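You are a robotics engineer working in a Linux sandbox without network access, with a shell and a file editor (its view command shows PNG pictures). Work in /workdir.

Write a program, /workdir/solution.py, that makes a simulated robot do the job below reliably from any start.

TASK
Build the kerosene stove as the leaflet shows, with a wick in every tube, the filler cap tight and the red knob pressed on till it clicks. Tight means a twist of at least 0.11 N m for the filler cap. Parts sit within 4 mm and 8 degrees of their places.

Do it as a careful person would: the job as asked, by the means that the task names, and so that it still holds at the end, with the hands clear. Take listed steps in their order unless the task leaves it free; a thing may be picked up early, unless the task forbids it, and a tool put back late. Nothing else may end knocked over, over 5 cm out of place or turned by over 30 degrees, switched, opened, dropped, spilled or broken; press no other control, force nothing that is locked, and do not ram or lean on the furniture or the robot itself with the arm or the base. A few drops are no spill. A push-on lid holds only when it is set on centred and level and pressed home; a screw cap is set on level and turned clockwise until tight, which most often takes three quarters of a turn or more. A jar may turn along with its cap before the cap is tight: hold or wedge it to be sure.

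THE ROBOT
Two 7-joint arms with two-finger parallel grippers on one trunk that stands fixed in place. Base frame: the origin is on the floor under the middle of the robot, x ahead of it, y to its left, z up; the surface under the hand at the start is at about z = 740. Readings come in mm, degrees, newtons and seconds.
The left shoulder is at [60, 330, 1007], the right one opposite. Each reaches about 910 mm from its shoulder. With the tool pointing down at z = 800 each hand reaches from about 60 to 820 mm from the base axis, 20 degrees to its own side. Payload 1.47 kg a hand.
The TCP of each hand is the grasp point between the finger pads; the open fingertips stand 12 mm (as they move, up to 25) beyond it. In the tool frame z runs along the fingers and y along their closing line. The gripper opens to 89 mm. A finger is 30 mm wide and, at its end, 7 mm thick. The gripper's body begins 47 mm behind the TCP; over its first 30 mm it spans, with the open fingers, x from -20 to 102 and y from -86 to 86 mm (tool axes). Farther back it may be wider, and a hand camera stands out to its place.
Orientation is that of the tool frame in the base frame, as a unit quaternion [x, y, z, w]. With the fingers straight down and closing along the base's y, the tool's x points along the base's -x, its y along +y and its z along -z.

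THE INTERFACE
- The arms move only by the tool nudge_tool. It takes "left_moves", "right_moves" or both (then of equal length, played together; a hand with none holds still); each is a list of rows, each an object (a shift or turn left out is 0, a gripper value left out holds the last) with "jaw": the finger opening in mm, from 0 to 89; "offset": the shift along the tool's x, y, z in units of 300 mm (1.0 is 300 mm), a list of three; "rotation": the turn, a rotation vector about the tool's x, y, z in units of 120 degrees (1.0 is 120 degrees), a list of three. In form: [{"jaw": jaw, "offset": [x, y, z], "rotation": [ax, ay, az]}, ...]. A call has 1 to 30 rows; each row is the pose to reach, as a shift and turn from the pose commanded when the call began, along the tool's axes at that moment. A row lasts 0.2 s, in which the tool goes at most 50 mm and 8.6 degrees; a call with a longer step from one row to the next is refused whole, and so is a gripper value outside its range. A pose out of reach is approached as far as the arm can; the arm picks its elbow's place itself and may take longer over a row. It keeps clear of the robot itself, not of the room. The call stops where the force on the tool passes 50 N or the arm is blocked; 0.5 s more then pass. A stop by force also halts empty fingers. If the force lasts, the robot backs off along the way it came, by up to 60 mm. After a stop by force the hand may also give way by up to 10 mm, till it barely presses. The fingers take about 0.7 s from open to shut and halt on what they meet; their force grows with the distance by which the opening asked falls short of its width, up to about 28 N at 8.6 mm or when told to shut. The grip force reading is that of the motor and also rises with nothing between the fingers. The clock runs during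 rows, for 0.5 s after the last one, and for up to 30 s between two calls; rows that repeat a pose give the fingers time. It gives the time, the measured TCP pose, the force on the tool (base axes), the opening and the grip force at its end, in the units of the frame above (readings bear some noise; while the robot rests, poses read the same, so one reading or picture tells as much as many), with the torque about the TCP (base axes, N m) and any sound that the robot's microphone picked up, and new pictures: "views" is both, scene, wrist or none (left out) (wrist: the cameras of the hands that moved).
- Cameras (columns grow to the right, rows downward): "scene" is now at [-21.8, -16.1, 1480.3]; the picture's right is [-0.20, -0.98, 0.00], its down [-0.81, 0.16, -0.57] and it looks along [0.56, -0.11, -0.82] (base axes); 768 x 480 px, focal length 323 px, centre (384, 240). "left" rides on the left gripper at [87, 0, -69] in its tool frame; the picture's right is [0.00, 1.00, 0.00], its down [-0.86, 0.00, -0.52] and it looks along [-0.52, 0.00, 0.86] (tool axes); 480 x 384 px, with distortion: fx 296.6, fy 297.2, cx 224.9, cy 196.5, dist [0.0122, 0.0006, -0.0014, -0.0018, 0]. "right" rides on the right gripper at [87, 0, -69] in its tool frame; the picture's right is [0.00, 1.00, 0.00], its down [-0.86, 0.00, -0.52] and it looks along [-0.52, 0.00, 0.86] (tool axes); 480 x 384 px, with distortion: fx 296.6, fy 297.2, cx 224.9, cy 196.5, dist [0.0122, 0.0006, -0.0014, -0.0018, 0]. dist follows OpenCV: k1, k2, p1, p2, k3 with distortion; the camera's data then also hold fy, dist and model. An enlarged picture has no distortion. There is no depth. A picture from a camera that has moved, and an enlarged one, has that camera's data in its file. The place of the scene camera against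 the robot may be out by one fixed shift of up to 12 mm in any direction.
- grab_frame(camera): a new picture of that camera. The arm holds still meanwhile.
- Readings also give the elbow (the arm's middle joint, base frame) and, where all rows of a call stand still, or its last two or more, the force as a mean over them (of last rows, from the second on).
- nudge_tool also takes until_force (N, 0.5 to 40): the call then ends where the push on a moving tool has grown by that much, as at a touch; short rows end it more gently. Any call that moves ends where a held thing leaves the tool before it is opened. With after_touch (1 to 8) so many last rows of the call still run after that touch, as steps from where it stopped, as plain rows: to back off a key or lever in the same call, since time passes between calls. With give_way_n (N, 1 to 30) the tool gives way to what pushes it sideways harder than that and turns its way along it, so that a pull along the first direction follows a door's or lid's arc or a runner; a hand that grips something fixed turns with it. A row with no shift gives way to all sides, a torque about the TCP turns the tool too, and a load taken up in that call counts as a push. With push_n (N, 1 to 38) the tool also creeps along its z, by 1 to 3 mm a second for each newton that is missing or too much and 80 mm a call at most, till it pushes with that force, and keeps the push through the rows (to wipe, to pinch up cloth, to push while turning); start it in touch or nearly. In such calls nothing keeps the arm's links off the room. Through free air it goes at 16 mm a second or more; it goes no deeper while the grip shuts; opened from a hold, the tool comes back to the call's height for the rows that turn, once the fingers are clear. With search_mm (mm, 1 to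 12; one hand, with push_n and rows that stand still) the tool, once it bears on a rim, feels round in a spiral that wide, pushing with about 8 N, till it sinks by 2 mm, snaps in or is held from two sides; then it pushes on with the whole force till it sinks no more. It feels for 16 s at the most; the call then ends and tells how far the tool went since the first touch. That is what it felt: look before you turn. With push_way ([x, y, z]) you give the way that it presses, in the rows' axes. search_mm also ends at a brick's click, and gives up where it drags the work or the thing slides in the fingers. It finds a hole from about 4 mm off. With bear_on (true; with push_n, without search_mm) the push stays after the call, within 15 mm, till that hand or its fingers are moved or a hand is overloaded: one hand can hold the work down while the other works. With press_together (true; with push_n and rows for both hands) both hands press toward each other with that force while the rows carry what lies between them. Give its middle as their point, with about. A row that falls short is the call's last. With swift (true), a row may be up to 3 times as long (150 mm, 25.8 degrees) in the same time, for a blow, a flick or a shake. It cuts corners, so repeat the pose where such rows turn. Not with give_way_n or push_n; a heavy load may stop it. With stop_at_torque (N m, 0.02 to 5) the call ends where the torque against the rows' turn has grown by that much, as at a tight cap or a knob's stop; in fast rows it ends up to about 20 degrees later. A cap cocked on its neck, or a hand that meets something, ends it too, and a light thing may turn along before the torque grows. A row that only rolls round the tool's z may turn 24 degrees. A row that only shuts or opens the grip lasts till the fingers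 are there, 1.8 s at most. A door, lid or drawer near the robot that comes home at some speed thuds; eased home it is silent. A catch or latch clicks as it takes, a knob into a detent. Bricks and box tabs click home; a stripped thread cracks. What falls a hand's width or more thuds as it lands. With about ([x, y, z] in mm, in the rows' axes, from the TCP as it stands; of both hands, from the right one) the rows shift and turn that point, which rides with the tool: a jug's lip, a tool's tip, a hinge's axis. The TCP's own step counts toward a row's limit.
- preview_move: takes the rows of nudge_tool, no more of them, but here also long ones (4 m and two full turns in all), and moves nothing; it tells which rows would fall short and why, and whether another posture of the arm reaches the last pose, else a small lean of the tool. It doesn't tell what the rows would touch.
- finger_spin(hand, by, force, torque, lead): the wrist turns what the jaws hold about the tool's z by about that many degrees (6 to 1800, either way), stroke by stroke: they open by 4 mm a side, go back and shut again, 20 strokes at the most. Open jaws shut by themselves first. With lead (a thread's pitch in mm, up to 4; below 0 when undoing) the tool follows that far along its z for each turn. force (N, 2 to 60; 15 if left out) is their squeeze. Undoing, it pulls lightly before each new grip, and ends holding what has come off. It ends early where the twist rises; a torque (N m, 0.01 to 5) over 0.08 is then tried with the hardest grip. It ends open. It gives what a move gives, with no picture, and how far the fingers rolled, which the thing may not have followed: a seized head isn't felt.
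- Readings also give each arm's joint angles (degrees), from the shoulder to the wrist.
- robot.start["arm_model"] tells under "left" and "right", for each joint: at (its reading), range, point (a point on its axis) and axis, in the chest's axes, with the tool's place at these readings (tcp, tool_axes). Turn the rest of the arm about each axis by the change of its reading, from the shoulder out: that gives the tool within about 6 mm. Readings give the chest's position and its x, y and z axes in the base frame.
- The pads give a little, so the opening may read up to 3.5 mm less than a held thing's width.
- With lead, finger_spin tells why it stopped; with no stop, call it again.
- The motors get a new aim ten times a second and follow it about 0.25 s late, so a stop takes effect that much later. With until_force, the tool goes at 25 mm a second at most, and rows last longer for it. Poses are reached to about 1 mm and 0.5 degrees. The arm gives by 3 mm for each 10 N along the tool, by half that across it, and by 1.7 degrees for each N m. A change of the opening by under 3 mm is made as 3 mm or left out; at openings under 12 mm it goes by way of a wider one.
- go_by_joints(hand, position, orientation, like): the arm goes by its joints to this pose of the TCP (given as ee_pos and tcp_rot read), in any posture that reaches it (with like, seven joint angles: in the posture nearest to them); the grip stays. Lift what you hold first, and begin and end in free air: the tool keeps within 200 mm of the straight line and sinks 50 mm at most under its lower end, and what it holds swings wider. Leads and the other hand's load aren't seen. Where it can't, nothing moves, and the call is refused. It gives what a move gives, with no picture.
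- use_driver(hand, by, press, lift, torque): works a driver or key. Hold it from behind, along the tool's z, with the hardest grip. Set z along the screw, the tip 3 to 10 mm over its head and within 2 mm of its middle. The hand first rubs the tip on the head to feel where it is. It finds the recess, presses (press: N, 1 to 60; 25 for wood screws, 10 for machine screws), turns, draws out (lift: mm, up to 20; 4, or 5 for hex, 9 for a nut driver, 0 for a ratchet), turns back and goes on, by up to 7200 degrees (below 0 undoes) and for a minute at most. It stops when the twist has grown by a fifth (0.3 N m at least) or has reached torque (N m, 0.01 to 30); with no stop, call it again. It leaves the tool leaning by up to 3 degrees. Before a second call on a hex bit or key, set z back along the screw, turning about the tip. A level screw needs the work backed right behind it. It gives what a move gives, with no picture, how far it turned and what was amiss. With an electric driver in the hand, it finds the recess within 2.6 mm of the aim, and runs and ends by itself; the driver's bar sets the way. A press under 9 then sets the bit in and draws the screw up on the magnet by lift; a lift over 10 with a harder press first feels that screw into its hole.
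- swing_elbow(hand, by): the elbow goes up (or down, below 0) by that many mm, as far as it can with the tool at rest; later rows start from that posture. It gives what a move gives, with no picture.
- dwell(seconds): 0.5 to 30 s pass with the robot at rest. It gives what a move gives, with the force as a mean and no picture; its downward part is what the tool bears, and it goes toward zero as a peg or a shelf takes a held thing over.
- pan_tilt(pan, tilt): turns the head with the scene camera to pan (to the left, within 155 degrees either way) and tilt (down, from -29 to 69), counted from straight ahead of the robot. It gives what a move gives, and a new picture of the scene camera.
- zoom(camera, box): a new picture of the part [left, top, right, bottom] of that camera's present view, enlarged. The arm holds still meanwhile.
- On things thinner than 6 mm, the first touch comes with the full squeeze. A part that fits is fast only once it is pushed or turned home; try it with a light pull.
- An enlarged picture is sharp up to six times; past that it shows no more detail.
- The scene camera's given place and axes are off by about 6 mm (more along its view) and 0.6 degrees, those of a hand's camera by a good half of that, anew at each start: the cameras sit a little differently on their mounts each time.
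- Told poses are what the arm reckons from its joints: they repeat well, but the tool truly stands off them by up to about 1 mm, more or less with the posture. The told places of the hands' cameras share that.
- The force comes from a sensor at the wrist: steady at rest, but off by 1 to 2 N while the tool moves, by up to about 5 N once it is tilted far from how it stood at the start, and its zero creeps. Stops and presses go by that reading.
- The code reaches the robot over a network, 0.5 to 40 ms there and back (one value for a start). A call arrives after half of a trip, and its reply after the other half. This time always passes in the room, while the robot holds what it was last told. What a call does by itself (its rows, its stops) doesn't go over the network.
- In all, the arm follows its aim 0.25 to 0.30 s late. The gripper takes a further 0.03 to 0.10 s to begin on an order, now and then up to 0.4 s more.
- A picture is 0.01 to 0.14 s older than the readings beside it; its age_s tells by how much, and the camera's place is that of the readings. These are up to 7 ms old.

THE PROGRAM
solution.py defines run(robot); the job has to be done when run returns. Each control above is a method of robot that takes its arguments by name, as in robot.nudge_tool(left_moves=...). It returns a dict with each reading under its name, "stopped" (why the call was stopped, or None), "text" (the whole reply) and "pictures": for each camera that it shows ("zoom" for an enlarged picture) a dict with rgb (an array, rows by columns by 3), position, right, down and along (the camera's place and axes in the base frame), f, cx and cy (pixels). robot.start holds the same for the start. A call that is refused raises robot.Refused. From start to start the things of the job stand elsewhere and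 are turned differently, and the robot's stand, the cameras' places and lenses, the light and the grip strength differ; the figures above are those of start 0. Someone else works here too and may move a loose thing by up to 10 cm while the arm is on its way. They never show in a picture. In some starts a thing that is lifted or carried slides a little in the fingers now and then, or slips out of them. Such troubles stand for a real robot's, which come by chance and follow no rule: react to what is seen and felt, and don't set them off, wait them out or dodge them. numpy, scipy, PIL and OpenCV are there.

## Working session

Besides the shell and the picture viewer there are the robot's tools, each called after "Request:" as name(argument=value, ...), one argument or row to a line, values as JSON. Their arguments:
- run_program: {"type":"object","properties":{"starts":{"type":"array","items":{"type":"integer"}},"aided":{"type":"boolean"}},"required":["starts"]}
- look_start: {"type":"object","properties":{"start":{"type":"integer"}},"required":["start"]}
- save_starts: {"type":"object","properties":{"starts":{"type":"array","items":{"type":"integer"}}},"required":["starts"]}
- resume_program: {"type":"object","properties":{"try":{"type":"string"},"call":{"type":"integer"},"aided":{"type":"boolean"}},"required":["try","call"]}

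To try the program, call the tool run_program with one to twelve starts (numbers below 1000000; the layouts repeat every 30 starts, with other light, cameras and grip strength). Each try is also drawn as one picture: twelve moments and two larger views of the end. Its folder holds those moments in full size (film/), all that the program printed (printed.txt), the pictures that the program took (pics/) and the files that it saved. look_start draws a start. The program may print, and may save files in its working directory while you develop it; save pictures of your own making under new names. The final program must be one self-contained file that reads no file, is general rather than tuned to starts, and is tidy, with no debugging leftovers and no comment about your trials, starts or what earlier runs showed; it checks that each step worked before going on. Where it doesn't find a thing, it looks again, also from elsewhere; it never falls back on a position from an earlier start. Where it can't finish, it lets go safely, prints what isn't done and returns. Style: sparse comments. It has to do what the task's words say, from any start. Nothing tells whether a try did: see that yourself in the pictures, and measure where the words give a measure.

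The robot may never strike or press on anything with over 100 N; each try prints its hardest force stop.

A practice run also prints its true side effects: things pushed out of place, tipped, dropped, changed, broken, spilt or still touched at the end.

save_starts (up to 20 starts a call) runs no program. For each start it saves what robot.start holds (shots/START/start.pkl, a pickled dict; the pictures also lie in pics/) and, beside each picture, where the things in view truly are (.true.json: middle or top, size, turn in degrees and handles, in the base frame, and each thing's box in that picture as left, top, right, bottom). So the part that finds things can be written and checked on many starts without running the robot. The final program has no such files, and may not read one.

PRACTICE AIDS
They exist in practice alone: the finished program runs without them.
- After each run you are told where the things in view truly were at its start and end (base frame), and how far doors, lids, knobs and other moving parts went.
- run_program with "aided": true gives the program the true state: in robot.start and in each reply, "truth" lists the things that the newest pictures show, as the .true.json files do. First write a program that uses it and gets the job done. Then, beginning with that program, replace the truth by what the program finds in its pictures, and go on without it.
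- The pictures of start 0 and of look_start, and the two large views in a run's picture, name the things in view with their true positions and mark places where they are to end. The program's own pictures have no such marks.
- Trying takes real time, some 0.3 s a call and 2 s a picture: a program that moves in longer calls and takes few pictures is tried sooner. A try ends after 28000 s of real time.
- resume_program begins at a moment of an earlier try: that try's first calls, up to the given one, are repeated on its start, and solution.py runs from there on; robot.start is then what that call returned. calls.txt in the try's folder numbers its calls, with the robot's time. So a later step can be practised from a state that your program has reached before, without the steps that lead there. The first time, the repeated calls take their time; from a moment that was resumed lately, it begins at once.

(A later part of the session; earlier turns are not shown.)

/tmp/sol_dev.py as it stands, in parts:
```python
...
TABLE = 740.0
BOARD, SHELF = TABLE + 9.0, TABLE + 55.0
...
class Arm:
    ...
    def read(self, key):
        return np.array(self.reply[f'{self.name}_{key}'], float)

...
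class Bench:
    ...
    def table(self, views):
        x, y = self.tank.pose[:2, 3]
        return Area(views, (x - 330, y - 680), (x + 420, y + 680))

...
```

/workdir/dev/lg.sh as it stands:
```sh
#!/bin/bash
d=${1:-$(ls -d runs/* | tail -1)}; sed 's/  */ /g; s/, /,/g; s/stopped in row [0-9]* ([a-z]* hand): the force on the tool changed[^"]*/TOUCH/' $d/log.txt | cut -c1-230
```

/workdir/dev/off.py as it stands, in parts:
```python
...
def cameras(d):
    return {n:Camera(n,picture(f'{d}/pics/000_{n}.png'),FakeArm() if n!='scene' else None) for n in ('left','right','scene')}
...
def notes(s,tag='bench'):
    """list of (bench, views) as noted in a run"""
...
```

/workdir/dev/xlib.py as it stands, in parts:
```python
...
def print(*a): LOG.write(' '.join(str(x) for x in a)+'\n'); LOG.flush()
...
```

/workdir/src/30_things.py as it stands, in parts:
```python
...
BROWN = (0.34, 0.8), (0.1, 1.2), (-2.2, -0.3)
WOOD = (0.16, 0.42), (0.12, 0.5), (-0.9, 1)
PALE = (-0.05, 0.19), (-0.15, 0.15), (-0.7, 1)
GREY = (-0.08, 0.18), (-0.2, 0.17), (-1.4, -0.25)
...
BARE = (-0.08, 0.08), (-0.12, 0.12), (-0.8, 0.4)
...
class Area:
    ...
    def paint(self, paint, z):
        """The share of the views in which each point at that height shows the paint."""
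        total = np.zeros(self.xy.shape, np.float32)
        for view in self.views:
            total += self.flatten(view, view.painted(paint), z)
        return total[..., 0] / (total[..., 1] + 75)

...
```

```bash
cd /workdir && dev/lg.sh runs/028_start144 > /tmp/l144.txt; grep -c . /tmp/l144.txt; grep -n 'TROUBLE\|====\|^plan\|shove\|examined\|^ wick\|^wick\|^ leg\|^leg\|^ filler\|^filler\|calibrated' /tmp/l144.txt | cut -c1-190 | head -120
```

```text
1907
5:==== None go 0 t 14 cpu 0
50:calibrated [485.96 -95.02 740. ] 170.27952020481828 0.7874515642232551 0.7382817053446534 [array([-1.39,0.88,-8.57]),array([ 3.24,-4.66,1.18]),array([ 0.4 ,-2.61,-7.98])]
61:leg [(0.43,0.66),(0.42,0.11),(0.42,0.16),(0.41,0.05),(0.41,0.66),(0.41,0.06),(0.4,0.08),(0.4,0.05),(0.39,-0.03),(0.39,-0.04),(0.39,-0.04),(0.39,-0.05),(0.39,-0.04),(0.39,-0.04),(0.39,-0.0
62:leg [(0.42,0.11),(0.42,0.16),(0.41,0.05),(0.41,0.06),(0.4,0.09),(0.4,0.05),(0.39,-0.03),(0.39,-0.04),(0.39,-0.04),(0.39,-0.05),(0.39,-0.04),(0.39,-0.04),(0.39,-0.04),(0.39,-0.03),(0.39,0.
63:wick [(0.39,0.7),(0.39,0.15),(0.38,0.28),(0.38,0.13),(0.37,0.71),(0.36,-0.0),(0.36,-0.0),(0.36,-0.0),(0.36,0.0),(0.36,0.0),(0.36,-0.0),(0.36,0.0),(0.36,0.0),(0.36,-0.0),(0.36,0.0),(0.36,-
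64:wick [(0.39,0.56),(0.38,0.66),(0.38,0.13),(0.36,-0.0),(0.36,-0.0),(0.36,0.0),(0.36,0.0),(0.36,0.0),(0.36,0.0),(0.36,0.0),(0.36,0.0),(0.36,-0.0),(0.36,0.0),(0.36,-0.0),(0.36,0.0),(0.36,0.0
65:wick [(0.38,0.11),(0.36,-0.0),(0.36,-0.0),(0.36,0.0),(0.36,0.0),(0.36,0.0),(0.36,0.0),(0.36,0.0),(0.36,0.0),(0.36,-0.0),(0.36,0.0),(0.36,-0.0),(0.36,0.0),(0.36,0.0),(0.36,0.0),(0.36,-0.05
84: examined red knob q 0.75 [ 323.3 -116.02 751.4 ]
87:filler cap [(0.84,0.8)]
102: examined filler cap q 0.84 [295.14 102.74 748.17]
103: filler cap [295.14 102.74 748.17] lean 0.0 axis [-0. -0. 1.]
126: examined flame spreader q 0.76 [ 512.84 -290.44 761.28]
138:leg [(0.42,0.36),(0.4,0.44),(0.39,0.62),(0.36,0.44),(0.36,0.29),(0.35,0.31),(0.34,0.46),(0.34,0.34),(0.32,0.43),(0.32,0.34)]
154: examined leg q 0.57 [580.53 328.95 747.02]
155: leg [580.53 328.95 747.02] lean 90.0 axis [ 1. -0.07 0. ]
156:wick [(0.35,0.32),(0.34,0.25),(0.33,0.4),(0.33,0.28),(0.32,0.21),(0.31,0.33),(0.31,0.37),(0.31,0.15),(0.31,0.36),(0.3,0.27),(0.3,0.35),(0.3,0.27),(0.3,0.34),(0.3,0.37),(0.3,0.3),(0.3,0.3
174: examined wick q 0.45 [ 506.02 -250.92 753.93]
175: wick [ 506.02 -250.92 753.93] lean 90.0 axis [ 1. -0. 0.]
176:wick [(0.35,0.36),(0.34,0.24),(0.33,0.35),(0.33,0.26),(0.32,0.21),(0.31,0.3),(0.31,0.37),(0.31,0.16),(0.31,0.36),(0.3,0.29),(0.3,0.42),(0.3,0.28),(0.3,0.36),(0.3,0.32),(0.3,0.26),(0.3,0.
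192: examined wick q 0.33 [ 617.17 -240.62 747.85]
193:wick [(0.35,0.29),(0.34,0.23),(0.33,0.35),(0.33,0.28),(0.32,0.21),(0.31,0.33),(0.31,0.37),(0.31,0.25),(0.31,0.36),(0.3,0.29),(0.3,0.28),(0.3,0.36),(0.3,0.32),(0.3,0.32),(0.3,0.32),(0.3,0
232:wick [(0.46,0.1),(0.43,0.1),(0.41,0.1),(0.4,0.68),(0.38,0.13),(0.37,0.67),(0.37,0.11),(0.37,0.11),(0.36,0.69),(0.36,0.05),(0.36,0.05),(0.35,0.69),(0.34,0.01),(0.34,0.06),(0.34,0.08),(0.3
233:wick [(0.38,0.1),(0.37,0.12),(0.36,0.06),(0.36,0.05),(0.34,0.03),(0.34,0.05),(0.34,0.09),(0.33,0.04),(0.32,0.04),(0.32,0.03),(0.31,0.02),(0.31,0.0),(0.31,0.13),(0.31,0.01),(0.31,-0.01)]
234:wick [(0.41,0.23),(0.37,0.22),(0.35,0.34),(0.35,0.25),(0.34,0.29),(0.32,0.21),(0.32,0.4),(0.31,0.41),(0.31,0.41),(0.3,0.24),(0.3,0.36),(0.3,0.3),(0.3,0.29),(0.3,0.3),(0.3,0.35)]
285:wick [(0.41,0.01),(0.36,0.03),(0.36,-0.0),(0.36,0.01),(0.36,0.05),(0.36,0.04),(0.36,0.05),(0.36,0.02),(0.35,0.15),(0.35,0.1),(0.35,-0.0),(0.35,-0.0),(0.35,-0.0),(0.35,-0.0),(0.35,0.02)]
286:wick [(0.41,0.22),(0.34,0.28),(0.33,0.46),(0.32,0.4),(0.32,0.24),(0.32,0.21),(0.32,0.29),(0.31,0.23),(0.31,0.23),(0.31,0.19),(0.31,0.41),(0.31,0.27),(0.31,0.44),(0.31,0.0),(0.3,0.34)]
300: examined wick q 0.38 [351.58 78.46 748.76]
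301:wick [(0.41,0.21),(0.34,0.28),(0.32,0.37),(0.32,0.2),(0.32,0.25),(0.32,0.29),(0.31,0.21),(0.31,0.31),(0.31,0.19),(0.31,0.5),(0.31,0.24),(0.31,0.41),(0.31,0.08),(0.3,0.38),(0.3,0.21)]
316: examined wick q 0.20 [ 623.56 -243.87 747.43]
317:wick [(0.41,0.21),(0.34,0.25),(0.32,0.35),(0.32,0.12),(0.32,0.27),(0.32,0.29),(0.31,0.2),(0.31,0.3),(0.31,0.19),(0.31,0.26),(0.31,0.41),(0.31,0.08),(0.3,0.34),(0.3,0.22),(0.3,0.21)]
363:wick [(0.4,0.03),(0.39,0.1),(0.38,0.08),(0.38,0.04),(0.37,0.1),(0.36,-0.01),(0.36,0.01),(0.36,0.0),(0.36,0.0),(0.36,-0.0),(0.36,0.0),(0.36,-0.0),(0.36,-0.0),(0.36,-0.06),(0.36,0.1)]
364:wick [(0.36,0.35),(0.36,0.17),(0.32,0.4),(0.31,0.23),(0.31,0.36),(0.31,0.4),(0.31,0.18),(0.3,0.38),(0.3,0.35),(0.3,0.26),(0.29,0.36),(0.29,0.33),(0.29,0.29),(0.29,0.38),(0.29,0.3)]
365:==== red knob go 0 t 600 cpu 158
366:plan red knob cost 1.6 right slant 0 0 wind 171 163 open 43 level 4 stopover False cpu 159
403:==== filler cap go 0 t 655 cpu 161
404:plan filler cap cost 5.2 right slant 0 0 wind 159 162 open 46 level 3 stopover False cpu 162
415:TROUBLE the fingers met something on the way to the filler cap
416:==== filler cap go 1 t 666 cpu 162
437:wick [(0.37,0.05),(0.37,0.03),(0.37,0.03),(0.37,0.03),(0.37,0.03),(0.37,0.07),(0.37,0.01),(0.37,0.05),(0.37,0.05),(0.37,0.05),(0.37,0.08),(0.37,0.11),(0.37,0.05),(0.37,0.06),(0.37,0.05)]
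438:wick [(0.21,0.35),(0.2,0.43),(0.19,0.53),(0.18,0.31),(0.18,0.44),(0.18,0.32),(0.18,0.41),(0.17,0.3),(0.17,0.29),(0.17,0.09),(0.17,0.3),(0.17,-0.02),(0.17,0.3),(0.17,0.23),(0.16,0.33)]
452: examined wick q 0.20 [ 354.34 -203.62 897.12]
453:wick [(0.21,0.42),(0.2,0.37),(0.18,0.31),(0.18,0.4),(0.18,0.31),(0.18,0.38),(0.17,0.36),(0.17,0.25),(0.17,0.11),(0.17,0.29),(0.17,-0.05),(0.17,0.3),(0.17,0.23),(0.16,0.31),(0.16,0.38)]
471: examined wick q 0.18 [ 536.91 -219.59 834.18]
472:wick [(0.18,0.31),(0.18,0.39),(0.18,0.32),(0.18,0.37),(0.17,0.3),(0.17,0.25),(0.17,0.04),(0.17,0.3),(0.17,0.0),(0.17,0.3),(0.17,0.28),(0.16,0.34),(0.16,0.38),(0.16,0.21),(0.16,0.29)]
473:plan filler cap cost 5.2 right slant 0 0 wind 98 102 open 46 level 3 stopover False cpu 181
550:==== wick go 0 t 879 cpu 186
551:plan wick cost 92.8 right slant 0 0 wind 78 196 open 68 level 26 stopover True cpu 197
562:TROUBLE the fingers met something on the way to the wick
563:==== wick go 1 t 899 cpu 198
586:wick [(0.4,0.02),(0.37,-0.01),(0.37,0.14),(0.37,0.07),(0.37,0.07),(0.37,0.07),(0.37,0.15),(0.37,0.05),(0.37,0.06),(0.37,0.02),(0.37,0.08),(0.37,0.04),(0.37,0.06),(0.37,0.06),(0.37,0.03)]
587:wick [(0.42,0.4),(0.26,0.26),(0.22,0.06),(0.22,0.39),(0.19,0.25),(0.19,0.24),(0.18,0.27),(0.18,0.3),(0.18,0.29),(0.18,0.43),(0.18,0.13),(0.17,0.41),(0.17,0.26),(0.16,0.22),(0.16,0.27)]
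602: examined wick q 0.21 [ 315.61 -263.26 772.32]
603:wick [(0.26,0.25),(0.22,0.38),(0.22,0.37),(0.19,0.22),(0.18,0.25),(0.18,0.3),(0.18,0.29),(0.18,0.45),(0.18,0.13),(0.17,0.37),(0.16,0.64),(0.16,0.24),(0.16,-0.0),(0.16,0.35),(0.16,0.33)]
618: examined wick q 0.22 [377.99 253.5 747.27]
619:wick [(0.26,0.25),(0.22,0.38),(0.22,0.39),(0.19,0.22),(0.18,0.24),(0.18,0.29),(0.18,0.29),(0.18,0.46),(0.18,0.15),(0.17,0.38),(0.16,0.26),(0.16,0.02),(0.16,0.28),(0.16,0.34),(0.15,0.42)]
633: examined wick q 0.40 [ 270.26 -170.29 740.12]
676:wick [(0.46,0.07),(0.45,0.0),(0.42,0.1),(0.39,0.13),(0.38,0.1),(0.38,0.14),(0.37,0.04),(0.37,0.1),(0.37,0.1),(0.36,0.1),(0.36,0.1),(0.36,0.13),(0.33,0.1),(0.33,-0.1),(0.33,0.12)]
677:wick [(0.18,0.18),(0.18,0.37),(0.16,0.23),(0.16,0.05),(0.16,0.25),(0.16,0.23),(0.15,0.41),(0.15,0.33),(0.15,0.24),(0.14,0.16),(0.14,0.18),(0.14,0.27),(0.14,0.24),(0.14,0.06),(0.13,0.36)]
720:wick [(0.38,0.1),(0.37,0.04),(0.37,0.1),(0.37,0.15),(0.36,0.08),(0.36,0.06),(0.36,0.06),(0.36,0.03),(0.36,0.04),(0.35,0.09),(0.35,0.1),(0.35,0.1),(0.35,-0.0),(0.35,-0.0),(0.35,0.0)]
721:wick [(0.15,0.22),(0.13,0.2),(0.12,0.28),(0.12,0.42),(0.12,0.17),(0.12,0.23),(0.11,0.39),(0.11,0.32),(0.11,0.06),(0.11,0.2),(0.11,0.21),(0.11,0.24),(0.11,0.21),(0.11,0.27),(0.11,0.21)]
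722:plan wick cost 0.3 left slant 0 0 wind 258 253 open 26 level 36 stopover False cpu 256
753:==== wick go 0 t 1205 cpu 258
754:plan wick cost 0.6 left slant 0 0 wind 311 312 open 26 level 36 stopover False cpu 259
785:==== wick go 0 t 1237 cpu 262
786:plan wick cost 0.4 left slant 0 0 wind 292 295 open 26 level 36 stopover False cpu 263
818:==== wick go 0 t 1271 cpu 266
819:plan wick cost 1.2 left slant 0 0 wind 185 181 open 26 level 36 stopover False cpu 268
850:==== wick go 0 t 1303 cpu 271
851:plan wick cost 0.7 left slant 0 0 wind 246 248 open 26 level 36 stopover False cpu 273
882:==== wick go 0 t 1338 cpu 276
883:plan wick cost 0.5 left slant 0 0 wind 220 223 open 26 level 36 stopover False cpu 277
914:==== wick go 0 t 1370 cpu 280
915:plan wick cost 0.2 left slant 0 0 wind 214 209 open 26 level 36 stopover False cpu 282
947:==== wick go 0 t 1405 cpu 285
948:plan wick cost 0.4 left slant 0 0 wind 243 246 open 26 level 36 stopover False cpu 286
979:==== wick go 0 t 1438 cpu 289
980:TROUBLE no hand can bring the wick to its place
981:==== wick go 1 t 1438 cpu 293
1003:wick [(0.41,0.03),(0.39,0.09),(0.38,0.03),(0.38,0.1),(0.38,0.03),(0.38,0.03),(0.38,0.11),(0.38,0.03),(0.38,0.03),(0.37,0.02),(0.37,0.12),(0.37,0.06),(0.37,0.08),(0.37,0.08),(0.37,0.15)]
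1004:wick [(0.27,0.42),(0.27,0.19),(0.27,0.25),(0.25,0.44),(0.24,0.37),(0.24,0.04),(0.23,0.37),(0.22,0.28),(0.22,0.24),(0.21,0.37),(0.21,0.18),(0.21,0.13),(0.21,0.1),(0.2,0.08),(0.2,0.23)]
1018: examined wick q 0.18 [408.96 325.45 772.98]
1019:wick [(0.27,0.46),(0.27,0.81)]
1033: examined wick q 0.21 [382.73 217.32 801.22]
1034:wick [(0.27,0.42),(0.27,0.26),(0.24,0.37),(0.24,0.03),(0.23,0.34),(0.22,0.15),(0.22,0.22),(0.21,0.35),(0.21,0.21),(0.21,0.13),(0.21,0.78)]
1050: examined wick q 0.25 [402.19 150.28 761.19]
1093:wick [(0.53,0.05),(0.49,0.15),(0.47,0.18),(0.45,0.05),(0.44,0.04),(0.43,0.0),(0.42,0.08),(0.42,0.08),(0.41,-0.0),(0.41,0.11),(0.41,0.1),(0.39,0.06),(0.39,-0.01),(0.39,0.08),(0.38,-0.03)
1094:wick [(0.24,0.36),(0.23,0.09),(0.22,0.11),(0.21,0.11),(0.21,0.07),(0.21,0.27),(0.21,0.22),(0.2,0.15),(0.2,0.38),(0.19,0.37),(0.19,0.13),(0.19,0.26),(0.19,0.39),(0.19,0.15),(0.18,0.31)]
1135:wick [(0.48,0.05),(0.44,0.04),(0.44,0.06),(0.43,-0.03),(0.43,0.07),(0.42,0.06),(0.42,0.08),(0.41,0.08),(0.4,0.03),(0.39,-0.01),(0.39,0.07),(0.39,0.05),(0.39,0.03),(0.39,0.06),(0.39,0.03
1136:wick [(0.24,0.34),(0.24,0.06),(0.23,0.34),(0.22,0.1),(0.21,0.11),(0.2,0.1),(0.2,0.35),(0.2,0.15),(0.2,0.22),(0.19,0.1),(0.18,0.18),(0.18,0.12),(0.18,0.13),(0.18,0.16),(0.17,0.32)]
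1137:shove wick [ 501.6 -250.55 745.03] right slant 0 way [40. -0.11] 1
1165:wick [(0.39,0.11),(0.38,0.03),(0.38,0.03),(0.38,0.03),(0.38,0.1),(0.38,0.16),(0.38,0.1),(0.38,0.15),(0.38,0.03),(0.37,0.14),(0.37,0.05),(0.37,0.14),(0.37,0.06),(0.37,0.08),(0.37,0.08),(
1166:wick [(0.27,0.43),(0.26,0.24),(0.25,0.44),(0.25,0.18),(0.25,0.04),(0.23,0.33),(0.22,0.22),(0.22,0.36),(0.21,0.17),(0.21,0.13),(0.21,0.12),(0.2,0.09),(0.2,0.09),(0.19,0.2),(0.19,0.3),(0.
1180: examined wick q 0.20 [435.04 335.12 748.68]
1194: examined wick q 0.18 [408.37 325.41 773.43]
1195:wick [(0.26,0.25),(0.25,0.78),(0.25,0.05),(0.23,0.38),(0.22,0.21),(0.22,0.32),(0.21,0.24),(0.21,0.18),(0.21,0.12),(0.2,0.1),(0.2,0.13),(0.19,0.21),(0.19,0.26),(0.19,0.16),(0.18,0.31),(0
1212: examined wick q 0.21 [382.68 217.16 801.67]
1213:wick [(0.26,0.24),(0.25,0.05),(0.23,0.36),(0.22,0.21),(0.22,0.33),(0.21,0.24),(0.21,0.19),(0.21,0.15),(0.2,0.1),(0.2,0.13),(0.19,0.21),(0.19,0.27),(0.19,0.18),(0.18,0.32),(0.18,0.29),(0
1227: examined wick q 0.25 [ 405.65 -202.31 896.56]
1268:wick [(0.46,0.18),(0.44,0.11),(0.44,0.18),(0.43,-0.0),(0.42,0.01),(0.41,0.71),(0.41,-0.01),(0.41,0.11),(0.4,0.02),(0.39,-0.01),(0.38,0.06),(0.37,0.02),(0.37,0.08),(0.37,0.02),(0.37,0.09
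1269:wick [(0.46,0.15),(0.44,0.12),(0.44,0.14),(0.43,-0.0),(0.42,0.01),(0.41,-0.0),(0.41,0.13),(0.4,0.03),(0.39,0.01),(0.38,0.1),(0.37,0.03),(0.37,0.08),(0.37,0.02),(0.37,0.06),(0.37,0.07)]
1270:wick [(0.33,0.39),(0.27,0.17),(0.27,0.13),(0.26,0.19),(0.25,0.19),(0.24,0.27),(0.24,0.25),(0.24,0.33),(0.22,0.14),(0.22,0.42),(0.22,0.25),(0.2,0.19),(0.2,0.28),(0.2,0.13),(0.2,0.39)]
1284: examined wick q 0.36 [ 344.67 -250.83 748.9 ]
1285:wick [(0.33,0.37),(0.27,0.25),(0.27,0.14),(0.26,0.19),(0.25,0.19),(0.24,0.27),(0.24,0.25),(0.24,0.33),(0.22,0.52),(0.22,0.57),(0.2,0.2),(0.2,0.31),(0.2,0.13),(0.2,0.28),(0.2,0.06)]
1299: examined wick q 0.23 [400.41 189.79 769.36]
1300:wick [(0.33,0.37),(0.27,0.27),(0.27,0.13),(0.26,0.19),(0.25,0.19),(0.24,0.27),(0.24,0.26),(0.24,0.33),(0.22,0.52),(0.2,0.25),(0.2,0.31),(0.2,0.13),(0.2,0.27),(0.2,0.02),(0.2,0.31)]
1315: examined wick q 0.25 [396.5 148.43 772.76]
1363:wick [(0.38,0.06),(0.37,0.06),(0.37,0.08),(0.36,-0.03),(0.36,0.03),(0.36,-0.03),(0.36,-0.02),(0.36,-0.03),(0.36,-0.03),(0.36,-0.03),(0.36,0.07),(0.36,-0.05),(0.36,-0.04),(0.36,-0.04),(0
1364:wick [(0.31,0.1),(0.3,0.05),(0.3,0.11),(0.29,0.14),(0.28,0.3),(0.28,0.09),(0.24,0.14),(0.23,0.22),(0.22,0.18),(0.21,0.31),(0.2,0.45),(0.19,0.11),(0.18,0.15),(0.18,0.06),(0.17,0.28)]
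1378: examined wick q 0.41 [369.91 346.8 747.68]
1379:wick [(0.31,0.1),(0.3,0.04),(0.3,0.11),(0.29,0.14),(0.28,0.3),(0.28,0.09),(0.24,0.14),(0.23,0.22),(0.22,0.23),(0.21,0.3),(0.19,0.11),(0.18,0.24),(0.18,0.07),(0.17,0.32),(0.17,0.05)]
1380:plan wick cost 0.9 left slant 0 0 wind 188 190 open 26 level 36 stopover False cpu 430
1413:==== wick go 0 t 2158 cpu 433
1414:TROUBLE no wick is to be seen
1415:==== wick go 1 t 2158 cpu 433
1461:wick [(0.53,0.02),(0.45,0.05),(0.45,0.02),(0.44,0.03),(0.43,-0.01),(0.43,0.05),(0.43,0.03),(0.42,-0.01),(0.41,0.06),(0.4,0.02),(0.4,0.07),(0.4,0.03),(0.4,0.02),(0.39,0.07),(0.39,0.05)]
1462:wick [(0.23,0.13),(0.22,0.28),(0.21,0.09),(0.2,0.15),(0.2,0.25),(0.19,0.13),(0.19,0.15),(0.19,0.1),(0.19,0.15),(0.18,0.11),(0.18,0.33),(0.18,0.13),(0.18,0.36),(0.16,0.23),(0.16,0.24)]
1508:wick [(0.5,0.02),(0.47,0.02),(0.42,0.04),(0.41,0.02),(0.41,0.12),(0.41,0.14),(0.39,0.13),(0.38,0.07),(0.38,0.07),(0.38,0.01),(0.37,0.06),(0.37,0.04),(0.37,0.68),(0.37,0.19),(0.37,0.05)]
1509:plan wick cost 3.6 left slant 0 0 wind 311 308 open 26 level 36 stopover False cpu 463
1543:==== inner sleeve go 0 t 2355 cpu 467
1544:plan inner sleeve cost 3.7 right slant 0 0 wind 99 102 open 79 level 60 stopover False cpu 467
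```

View /workdir/runs/028_start144/film.png

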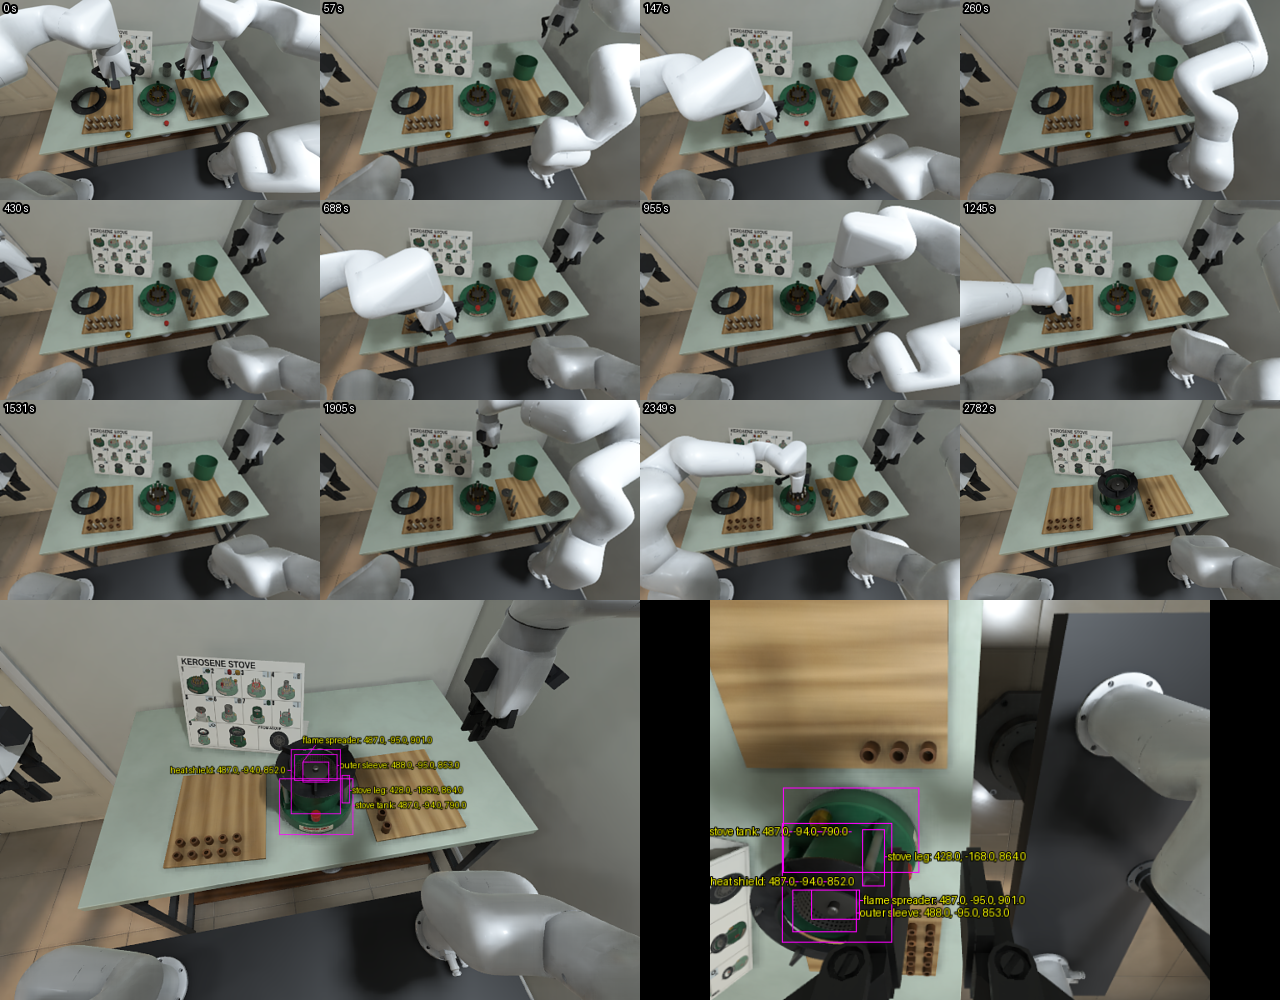

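```bash
cd /workdir && sed -n 1,18p src/30_things.py; sed -n '/^def balance/,$p' src/20_vision.py; sed -n '/^class Camera/,/^class Outline/p' src/20_vision.py; cat dev/off.py; sed -n 50,61p /tmp/l144.txt | cut -c1-200
```

```text
# ---------------------------------------------------------------- the parts

# Paints: ranges of redness, yellowness and lightness.
GREEN = (-3, -0.18), (-1, 1), (-3, 1)
RED = (0.55, 4), (-1, 0.5), (-1.2, 2)
BRASS = (0.02, 0.5), (0.48, 4), (-1.1, 2)
BROWN = (0.34, 0.8), (0.1, 1.2), (-2.2, -0.3)
WOOD = (0.16, 0.42), (0.12, 0.5), (-0.9, 1)
PALE = (-0.05, 0.19), (-0.15, 0.15), (-0.7, 1)
GREY = (-0.08, 0.18), (-0.2, 0.17), (-1.4, -0.25)
DARK = (-0.14, 0.4), (-0.5, 0.5), (-4, -0.42)
NEUTRAL = (-0.1, 0.19), (-0.2, 0.17), (-1.6, 1)
BARE = (-0.08, 0.08), (-0.12, 0.12), (-0.8, 0.4)

STEEP = 46, -46, 53, -53, 60, -60, 75, -75, 90, -90


def balance(camera, views, middle):
    """Takes the colour of the table's top as the camera's white; paints are counted from it."""
    x, y = np.meshgrid(np.arange(-170, 171, 10.0), np.arange(-550, 551, 10.0))
    points = np.stack([x + middle[0], y + middle[1], 0 * x + TABLE], -1)
    tones = []
    for view in views:
        if view.camera is camera:
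            pixels = view.project(points)
            tones.append(sample(np.float32(view.tones), pixels)[view.covers(pixels)])
    tones = np.vstack(tones)
    tones = tones[(np.abs(tones[:, 0] + 0.1) < 0.3) & (np.abs(tones[:, 1] - 0.1) < 0.4)]
    camera.white = np.median(tones[tones[:, 2] > np.percentile(tones[:, 2], 35)], 0)

class Camera:
    def __init__(self, name, picture, arm=None):
        self.name, self.arm = name, arm
        self.mount = inverse(arm.pose) @ told_pose(picture) if arm else told_pose(picture)
        self.size = np.array(picture['rgb'].shape[1::-1])
        self.f, self.centre = picture['f'], np.array([picture['cx'], picture['cy']])
        self.doubt = np.array([2.5, 2.5, 5, 0.3, 0.3, 0.3] if arm else [9, 9, 14, 0.6, 0.6, 0.6])
        self.error = np.eye(4)
        self.white = None

    def box(self, point, radius):
        """The part of the picture around a point; None if the point is out of sight."""
        local = carry(inverse(self.arm.pose @ self.mount if self.arm else self.mount), point)
        middle = local[:2] / max(local[2], 1) * self.f + self.centre
        if (middle < 0).any() or (middle > self.size).any():
            return None
        half = self.size / 2 * np.clip(2 * self.f * radius / local[2] / self.size[1], 1 / 6, 1)
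        middle = np.clip(middle, half, self.size - half)
        return [int(round(edge)) for edge in np.r_[middle - half, middle + half]]


class View:
    """An undistorted picture, its camera and where the hands and the arms' links stood.
    Before is an earlier view from the same place."""

    def __init__(self, picture, camera, hands, links):
        self.camera, self.hands, self.links = camera, hands, links
        self.rgb = picture['rgb']
        self.size = np.array(self.rgb.shape[1::-1])
        self.f, self.centre = picture['f'], np.array([picture['cx'], picture['cy']]) - 0.5
        self.told = told_pose(picture)
        self.play = 0.002
        self.traits = {}
        self.before = None

    @property
    def pose(self):
        return self.told @ self.camera.error

    @property
    def eye(self):
        return self.pose[:3, 3]

    def project(self, points):
        local = carry(inverse(self.pose), points)
        return local[..., :2] / np.maximum(local[..., 2:], 1) * self.f + self.centre

    def covers(self, pixels, margin=3):
        return ((pixels > margin) & (pixels < self.size - 1 - margin)).all(-1)

    def scale(self, point):
        """Pixels per mm."""
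        return self.f / max(carry(inverse(self.pose), point)[2], 30)

    def edges_of(self, things):
        """A tree in which to look up the edge points of these things."""
        rows = [np.zeros((0, 4))]
        for thing in things:
            key = thing.shape, (inverse(self.pose) @ thing.pose).tobytes()
            if key not in self.traits:
                self.traits[key] = Outline(self, thing.shape, thing.pose, thing.pose, (), 2.0, 0).traits
            rows += [self.traits[key]] * bool(thing.shape.tubes)
        return cKDTree(np.vstack(rows))

    def unexplained(self, things, scale):
        """255 where neither the robot nor an edge of these things shows."""
        mask = self.free.copy()
        for pixel in self.edges_of(things).data[:, :2].round().astype(int).tolist():
            cv2.circle(mask, pixel, round(1.5 + 1.5 * scale), 0, -1)
        return mask

    def robot_hides(self, points):
        eye = self.eye
        rays, links = (points - eye) / norm(points - eye)[:, None], self.links - eye
        along = np.maximum(rays @ links.T, 0)
        hidden = (norm(links) ** 2 - along ** 2 < LINK_RADIUS ** 2).any(1)
        return hidden | np.any([hand_hides(pose, width, points, eye) for pose, width in self.hands], 0)

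    @functools.lru_cache(maxsize=6)
    def closed(self, holes):
        """The picture without dark dots of up to so many pixels."""
        return cv2.morphologyEx(self.rgb, cv2.MORPH_CLOSE, cv2.getStructuringElement(cv2.MORPH_ELLIPSE, (holes, holes)))

    @functools.lru_cache(maxsize=10)
    def blurred(self, sigma, holes=1):
        return cv2.GaussianBlur(np.sqrt(self.closed(holes).astype(np.float32) / 255), (0, 0), sigma)

    @functools.lru_cache(maxsize=40)
    def grain(self, sigma, holes):
        return grain_of(self.blurred(sigma, holes), sigma)

    def tones(self):
        """Redness, yellowness and lightness, in logarithms."""
        logs = 2 * np.log(self.blurred(1.0) + 0.03)
        return np.dstack([logs[..., 0] - logs[..., 1], logs[..., 1] - logs[..., 2], logs.max(2)]).astype(np.float16)

    def free(self):
        """255 where the robot is not in the way."""
        pixels = np.stack(np.meshgrid(*(np.arange(4, n, 8) for n in self.size)), -1)
        rays = np.dstack([(pixels - self.centre) / self.f, np.ones(pixels.shape[:2])])
        free = ~self.robot_hides(carry(self.pose, 900 * rays.reshape(-1, 3))).reshape(pixels.shape[:2])
        return cv2.resize(cv2.erode(np.uint8(free) * 255, None), self.rgb.shape[1::-1])

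    def changed(self):
        """1 near what is new in the picture, apart from soft shadows."""
        old, new, patch = self.before.blurred(1.0), self.blurred(1.0), np.ones((5, 5))
        new = new - cv2.GaussianBlur(np.clip(new - old, -0.06, 0.06), (0, 0), 15)
        change = np.maximum(new - cv2.dilate(old, patch), cv2.erode(old, patch) - new).max(2)
        return cv2.dilate(np.clip(change * 60 - 0.7, 0, 1), patch)

    @functools.lru_cache(maxsize=100)
    def painted(self, paint):
        """How well each free pixel matches a paint, and how free it is."""
        low, high = np.float32(paint).T + np.float32(self.camera.white)
        inside = np.minimum(self.tones - low, high - self.tones) / np.float32([0.1, 0.14, 0.3])
        return np.dstack([np.uint8(np.clip(inside + 0.5, 0, 1).prod(2) * self.free), self.free])


def sample(image, pixels):
    """Values of a map at a (rows, columns, 2) array of pixels; 0 outside it."""
    pixels = np.asarray(pixels, np.float32)
    return np.concatenate([cv2.remap(image, pixels[i:i + 30000], None, cv2.INTER_LINEAR)
                           for i in range(0, len(pixels), 30000)])


def agreement(grain, pixels, tangents):
    """From -1 to 1: how well the picture's edges run along the tangents."""
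    tx, ty = tangents[..., 0], tangents[..., 1]
    found = sample(grain, pixels)
    return (found[..., 0] * (ty * ty - tx * tx) - found[..., 1] * 2 * tx * ty) / (tx * tx + ty * ty + 1e-12)


class Outline:
import sys,glob,time,json,os; sys.path.insert(0,'/workdir/dev')
from sv import *
OFFLINE=True
for f in sorted(glob.glob('/workdir/src/[0-9]*.py')): exec(compile(open(f).read(),f,'exec'))
class FakeArm:
    pose=np.eye(4)
def rundir(s): return sorted(glob.glob(f'/workdir/runs/{s}*' if '_' in str(s) else f'/workdir/runs/*_start{s}'))[-1]
def picture(f):
    p=json.load(open(f[:-4]+'.json')); p['rgb']=cv2.imread(f)[...,::-1].copy(); return p
def cameras(d):
    return {n:Camera(n,picture(f'{d}/pics/000_{n}.png'),FakeArm() if n!='scene' else None) for n in ('left','right','scene')}
def draw(fit,v,z=2,pad=20,size=None):
    o=Outline(v,fit.shape,fit.pose,fit.axes,fit.others,3,fit.slips.get(v,np.zeros(2)))
    if not o.count: return np.zeros((10,10,3),np.uint8)
    lo=np.maximum(o.pixels.min(0)-pad,0).astype(int); hi=np.minimum(o.pixels.max(0)+pad,v.size).astype(int)
    if size: z=size/max(hi-lo)
    im=cv2.resize(((v.rgb[lo[1]:hi[1],lo[0]:hi[0]]/255)**.75*255).astype(np.uint8),None,fx=z,fy=z,interpolation=cv2.INTER_CUBIC)
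    for q in o.pixels: cv2.circle(im,tuple(np.round((q-lo+.5)*z-.5).astype(int).tolist()),1 if z>2.5 else 0,(255,0,255),-1)
    return im
def dumps(d):
    out=[]
    with open(f'{d}/dump.pkl','rb') as f:
        while True:
            try: out.append(pickle.load(f))
            except EOFError: return out
def things_of(rows):
    shapes={'leaflet':LEAFLET_BULK}
    out=[Part(KINDS[n],p) if n in KINDS else Thing(shapes.get(n,WICK_HOLDER),p) for n,p,s in rows]
    for t,r in zip(out,rows): t.seat=r[2]; t.name=r[0]
    return out
def notes(s,tag='bench'):
    """list of (bench, views) as noted in a run"""
    d=rundir(s); D=dumps(d); files=sorted(glob.glob(f'{d}/pics/*_zoom.png'),key=lambda f:int(os.path.basename(f).split('_')[0])); meta={m[0]:m for t,m in D if t=='view'}
    files=files[len(files)-len(meta):]
    for t,n in D:
        if t!=tag: continue
        cams=cameras(d)
        for k,c in cams.items(): c.error,c.white=n['cameras'][k]
        b=Bench.__new__(Bench); b.cameras=cams; b.arms=[]; b.boards=n['boards']; b.tank=Part(STOVE,n['tank'])
        b.loose,b.fitted,b.fixtures=(things_of(n[g]) for g in ('loose','fitted','fixtures'))
        vs=[]
        for i in n['views']:
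            v=View(picture(files[i-1]),cams[meta[i][1]],*meta[i][2:4]); v.number=i; vs.append(v)
        yield b,vs
def crop(v,point,r,size=150):
    c=v.project(point); h=int(r*v.scale(point))
    return cv2.resize(cv2.getRectSubPix(((v.rgb/255)**.75*255).astype(np.uint8),(2*h,2*h),tuple(map(float,c))),(size,size),interpolation=cv2.INTER_AREA if 2*h>size else cv2.INTER_CUBIC)
def label(im,t):
    im=np.ascontiguousarray(im); cv2.putText(im,str(t),(2,11),0,.4,(255,255,0),1); return im
def _views(d,D):
    files=sorted(glob.glob(f'{d}/pics/*_zoom.png'),key=lambda f:int(os.path.basename(f).split('_')[0])); meta={m[0]:m for t,m in D if t=='view'}
    files=files[len(files)-len(meta):]
    cams=cameras(d)
    n=next(n for t,n in D if t=='bench')
    for k,c in cams.items(): c.white=n['cameras'][k][1]
    def view(i,pose,play):
        v=View(picture(files[i-1]),cams[meta[i][1]],*meta[i][2:4]); v.number=i; v.told=pose; v.play=play; return v
    return view
def thing(n,p): return (Leaflet if n=='LEAFLET_BULK' else Thing)(globals()[n],p)
def fits(s,want=lambda r:True,tag='fit'):
    """records of fits in a run, with views and others rebuilt"""
    d=rundir(s); D=dumps(d); view=_views(d,D)
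    for t,r in D:
        if t==tag and want(r):
            r=dict(r,run=d.split('start')[1]); r['views']=[view(*v) for v in r['views']]; r['others']=[thing(*o) for o in r['others'] if o[0]]
            yield r
def asfit(r,pose=None):
    return Fit(globals()[r['shape']],r['pose'] if pose is None else pose,r['axes'],r['doubt'],r['views'],r['others'])
calibrated [485.96 -95.02 740. ] 170.27952020481828 0.7874515642232551 0.7382817053446534 [array([-1.39,0.88,-8.57]),array([ 3.24,-4.66,1.18]),array([ 0.4 ,-2.61,-7.98])]
noted bench mem ['VmHWM:\t 326544 kB\n']
heat shield [(0.55,0.79)]
 heat shield [ 671.35 -461.34 803.17] lean 5.3 axis [ 0.09 -0.01 1. ]
pot ring [(0.35,0.75)]
 pot ring [571.99 333.85 761.71] lean 0.2 axis [-0. 0. 1.]
outer sleeve [(0.39,0.64)]
 outer sleeve [ 356.99 -523.59 796.39] lean 6.8 axis [-0.05 -0.11 0.99]
inner sleeve [(0.37,0.7)]
 inner sleeve [ 719.31 -200.26 781.91] lean 0.2 axis [-0. 0. 1.]
flame spreader [(0.42,0.14),(0.39,0.13),(0.39,0.11),(0.38,-0.01),(0.33,0.15),(0.32,0.1),(0.32,0.18),(0.31,0.08),(0.29,0.12),(0.29,0.17),(0.28,0.2),(0.28,0.12),(0.27,0.11),(0.27,0.14),(0.26,0.11)]
leg [(0.43,0.66),(0.42,0.11),(0.42,0.16),(0.41,0.05),(0.41,0.66),(0.41,0.06),(0.4,0.08),(0.4,0.05),(0.39,-0.03),(0.39,-0.04),(0.39,-0.04),(0.39,-0.05),(0.39,-0.04),(0.39,-0.04),(0.39,-0.04),(0.39,-0.0
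```

```bash
cd /workdir && cat dev/sv.py; cat > dev/t40.py <<'E'
exec(open('/workdir/dev/off.py').read())
ims=[]
for s in sys.argv[1:]:
    b,vs=next(notes(s))
    print(s,{k:np.round(np.float32(c.white),2).tolist() for k,c in b.cameras.items()})
    a=b.table(vs)
    row=[np.uint8(255*np.clip(a.paint(p,z),0,1))[::-1,::-1] for p,z in ((BARE,TABLE),(WOOD,BOARD),(BROWN,BOARD+12),(PALE,BOARD+45),(GREY,BOARD+14))]
    ims.append(np.vstack([cv2.resize(r,None,fx=.6,fy=.6) for r in row]))
cv2.imwrite('view/a.png',np.hstack(ims))
E
python3 dev/t40.py 028_start144 028_start145 028_start146 028_start147
```

```text
import pickle,cv2,glob,numpy as np
def survey(s):
    d=pickle.load(open(sorted(glob.glob(f'/workdir/runs/*_start{s}/survey.pkl'))[-1],'rb'))
    for p in d['pics']: p['rgb']=cv2.imdecode(p['rgb'],1)
    return d
def mont(ims,cols,out,s=1,rgb=True):
    if s!=1: ims=[cv2.resize(i,None,fx=s,fy=s,interpolation=cv2.INTER_AREA if s<1 else cv2.INTER_CUBIC) for i in ims]
    H=max(i.shape[0] for i in ims);W=max(i.shape[1] for i in ims); rows=(len(ims)+cols-1)//cols
    M=np.zeros((rows*H,cols*W,3),np.uint8)
    for k,i in enumerate(ims): M[k//cols*H:k//cols*H+i.shape[0],k%cols*W:k%cols*W+i.shape[1]]=i if i.ndim==3 else i[...,None]
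    cv2.imwrite(f'/workdir/view/{out}.png',M[:,:,::-1] if rgb else M)
028_start144 {'left': [0.09000000357627869, 0.20000000298023224, -0.4300000071525574], 'right': [-0.03999999910593033, 0.11999999731779099, -0.4300000071525574], 'scene': [0.11999999731779099, 0.33000001311302185, -0.46000000834465027]}
028_start145 {'left': [-0.10999999940395355, 0.14000000059604645, -0.550000011920929], 'right': [-0.05999999865889549, 0.1599999964237213, -0.5699999928474426], 'scene': [-0.07000000029802322, 0.11999999731779099, -0.4699999988079071]}
028_start146 {'left': [-0.05999999865889549, 0.11999999731779099, -0.18000000715255737], 'right': [-0.03999999910593033, 0.12999999523162842, -0.41999998688697815], 'scene': [-0.05999999865889549, 0.11999999731779099, -0.30000001192092896]}
028_start147 {'left': [-0.07000000029802322, 0.10000000149011612, -0.4000000059604645], 'right': [-0.07999999821186066, 0.12999999523162842, -0.5299999713897705], 'scene': [-0.07000000029802322, 0.10999999940395355, -0.25]}
```

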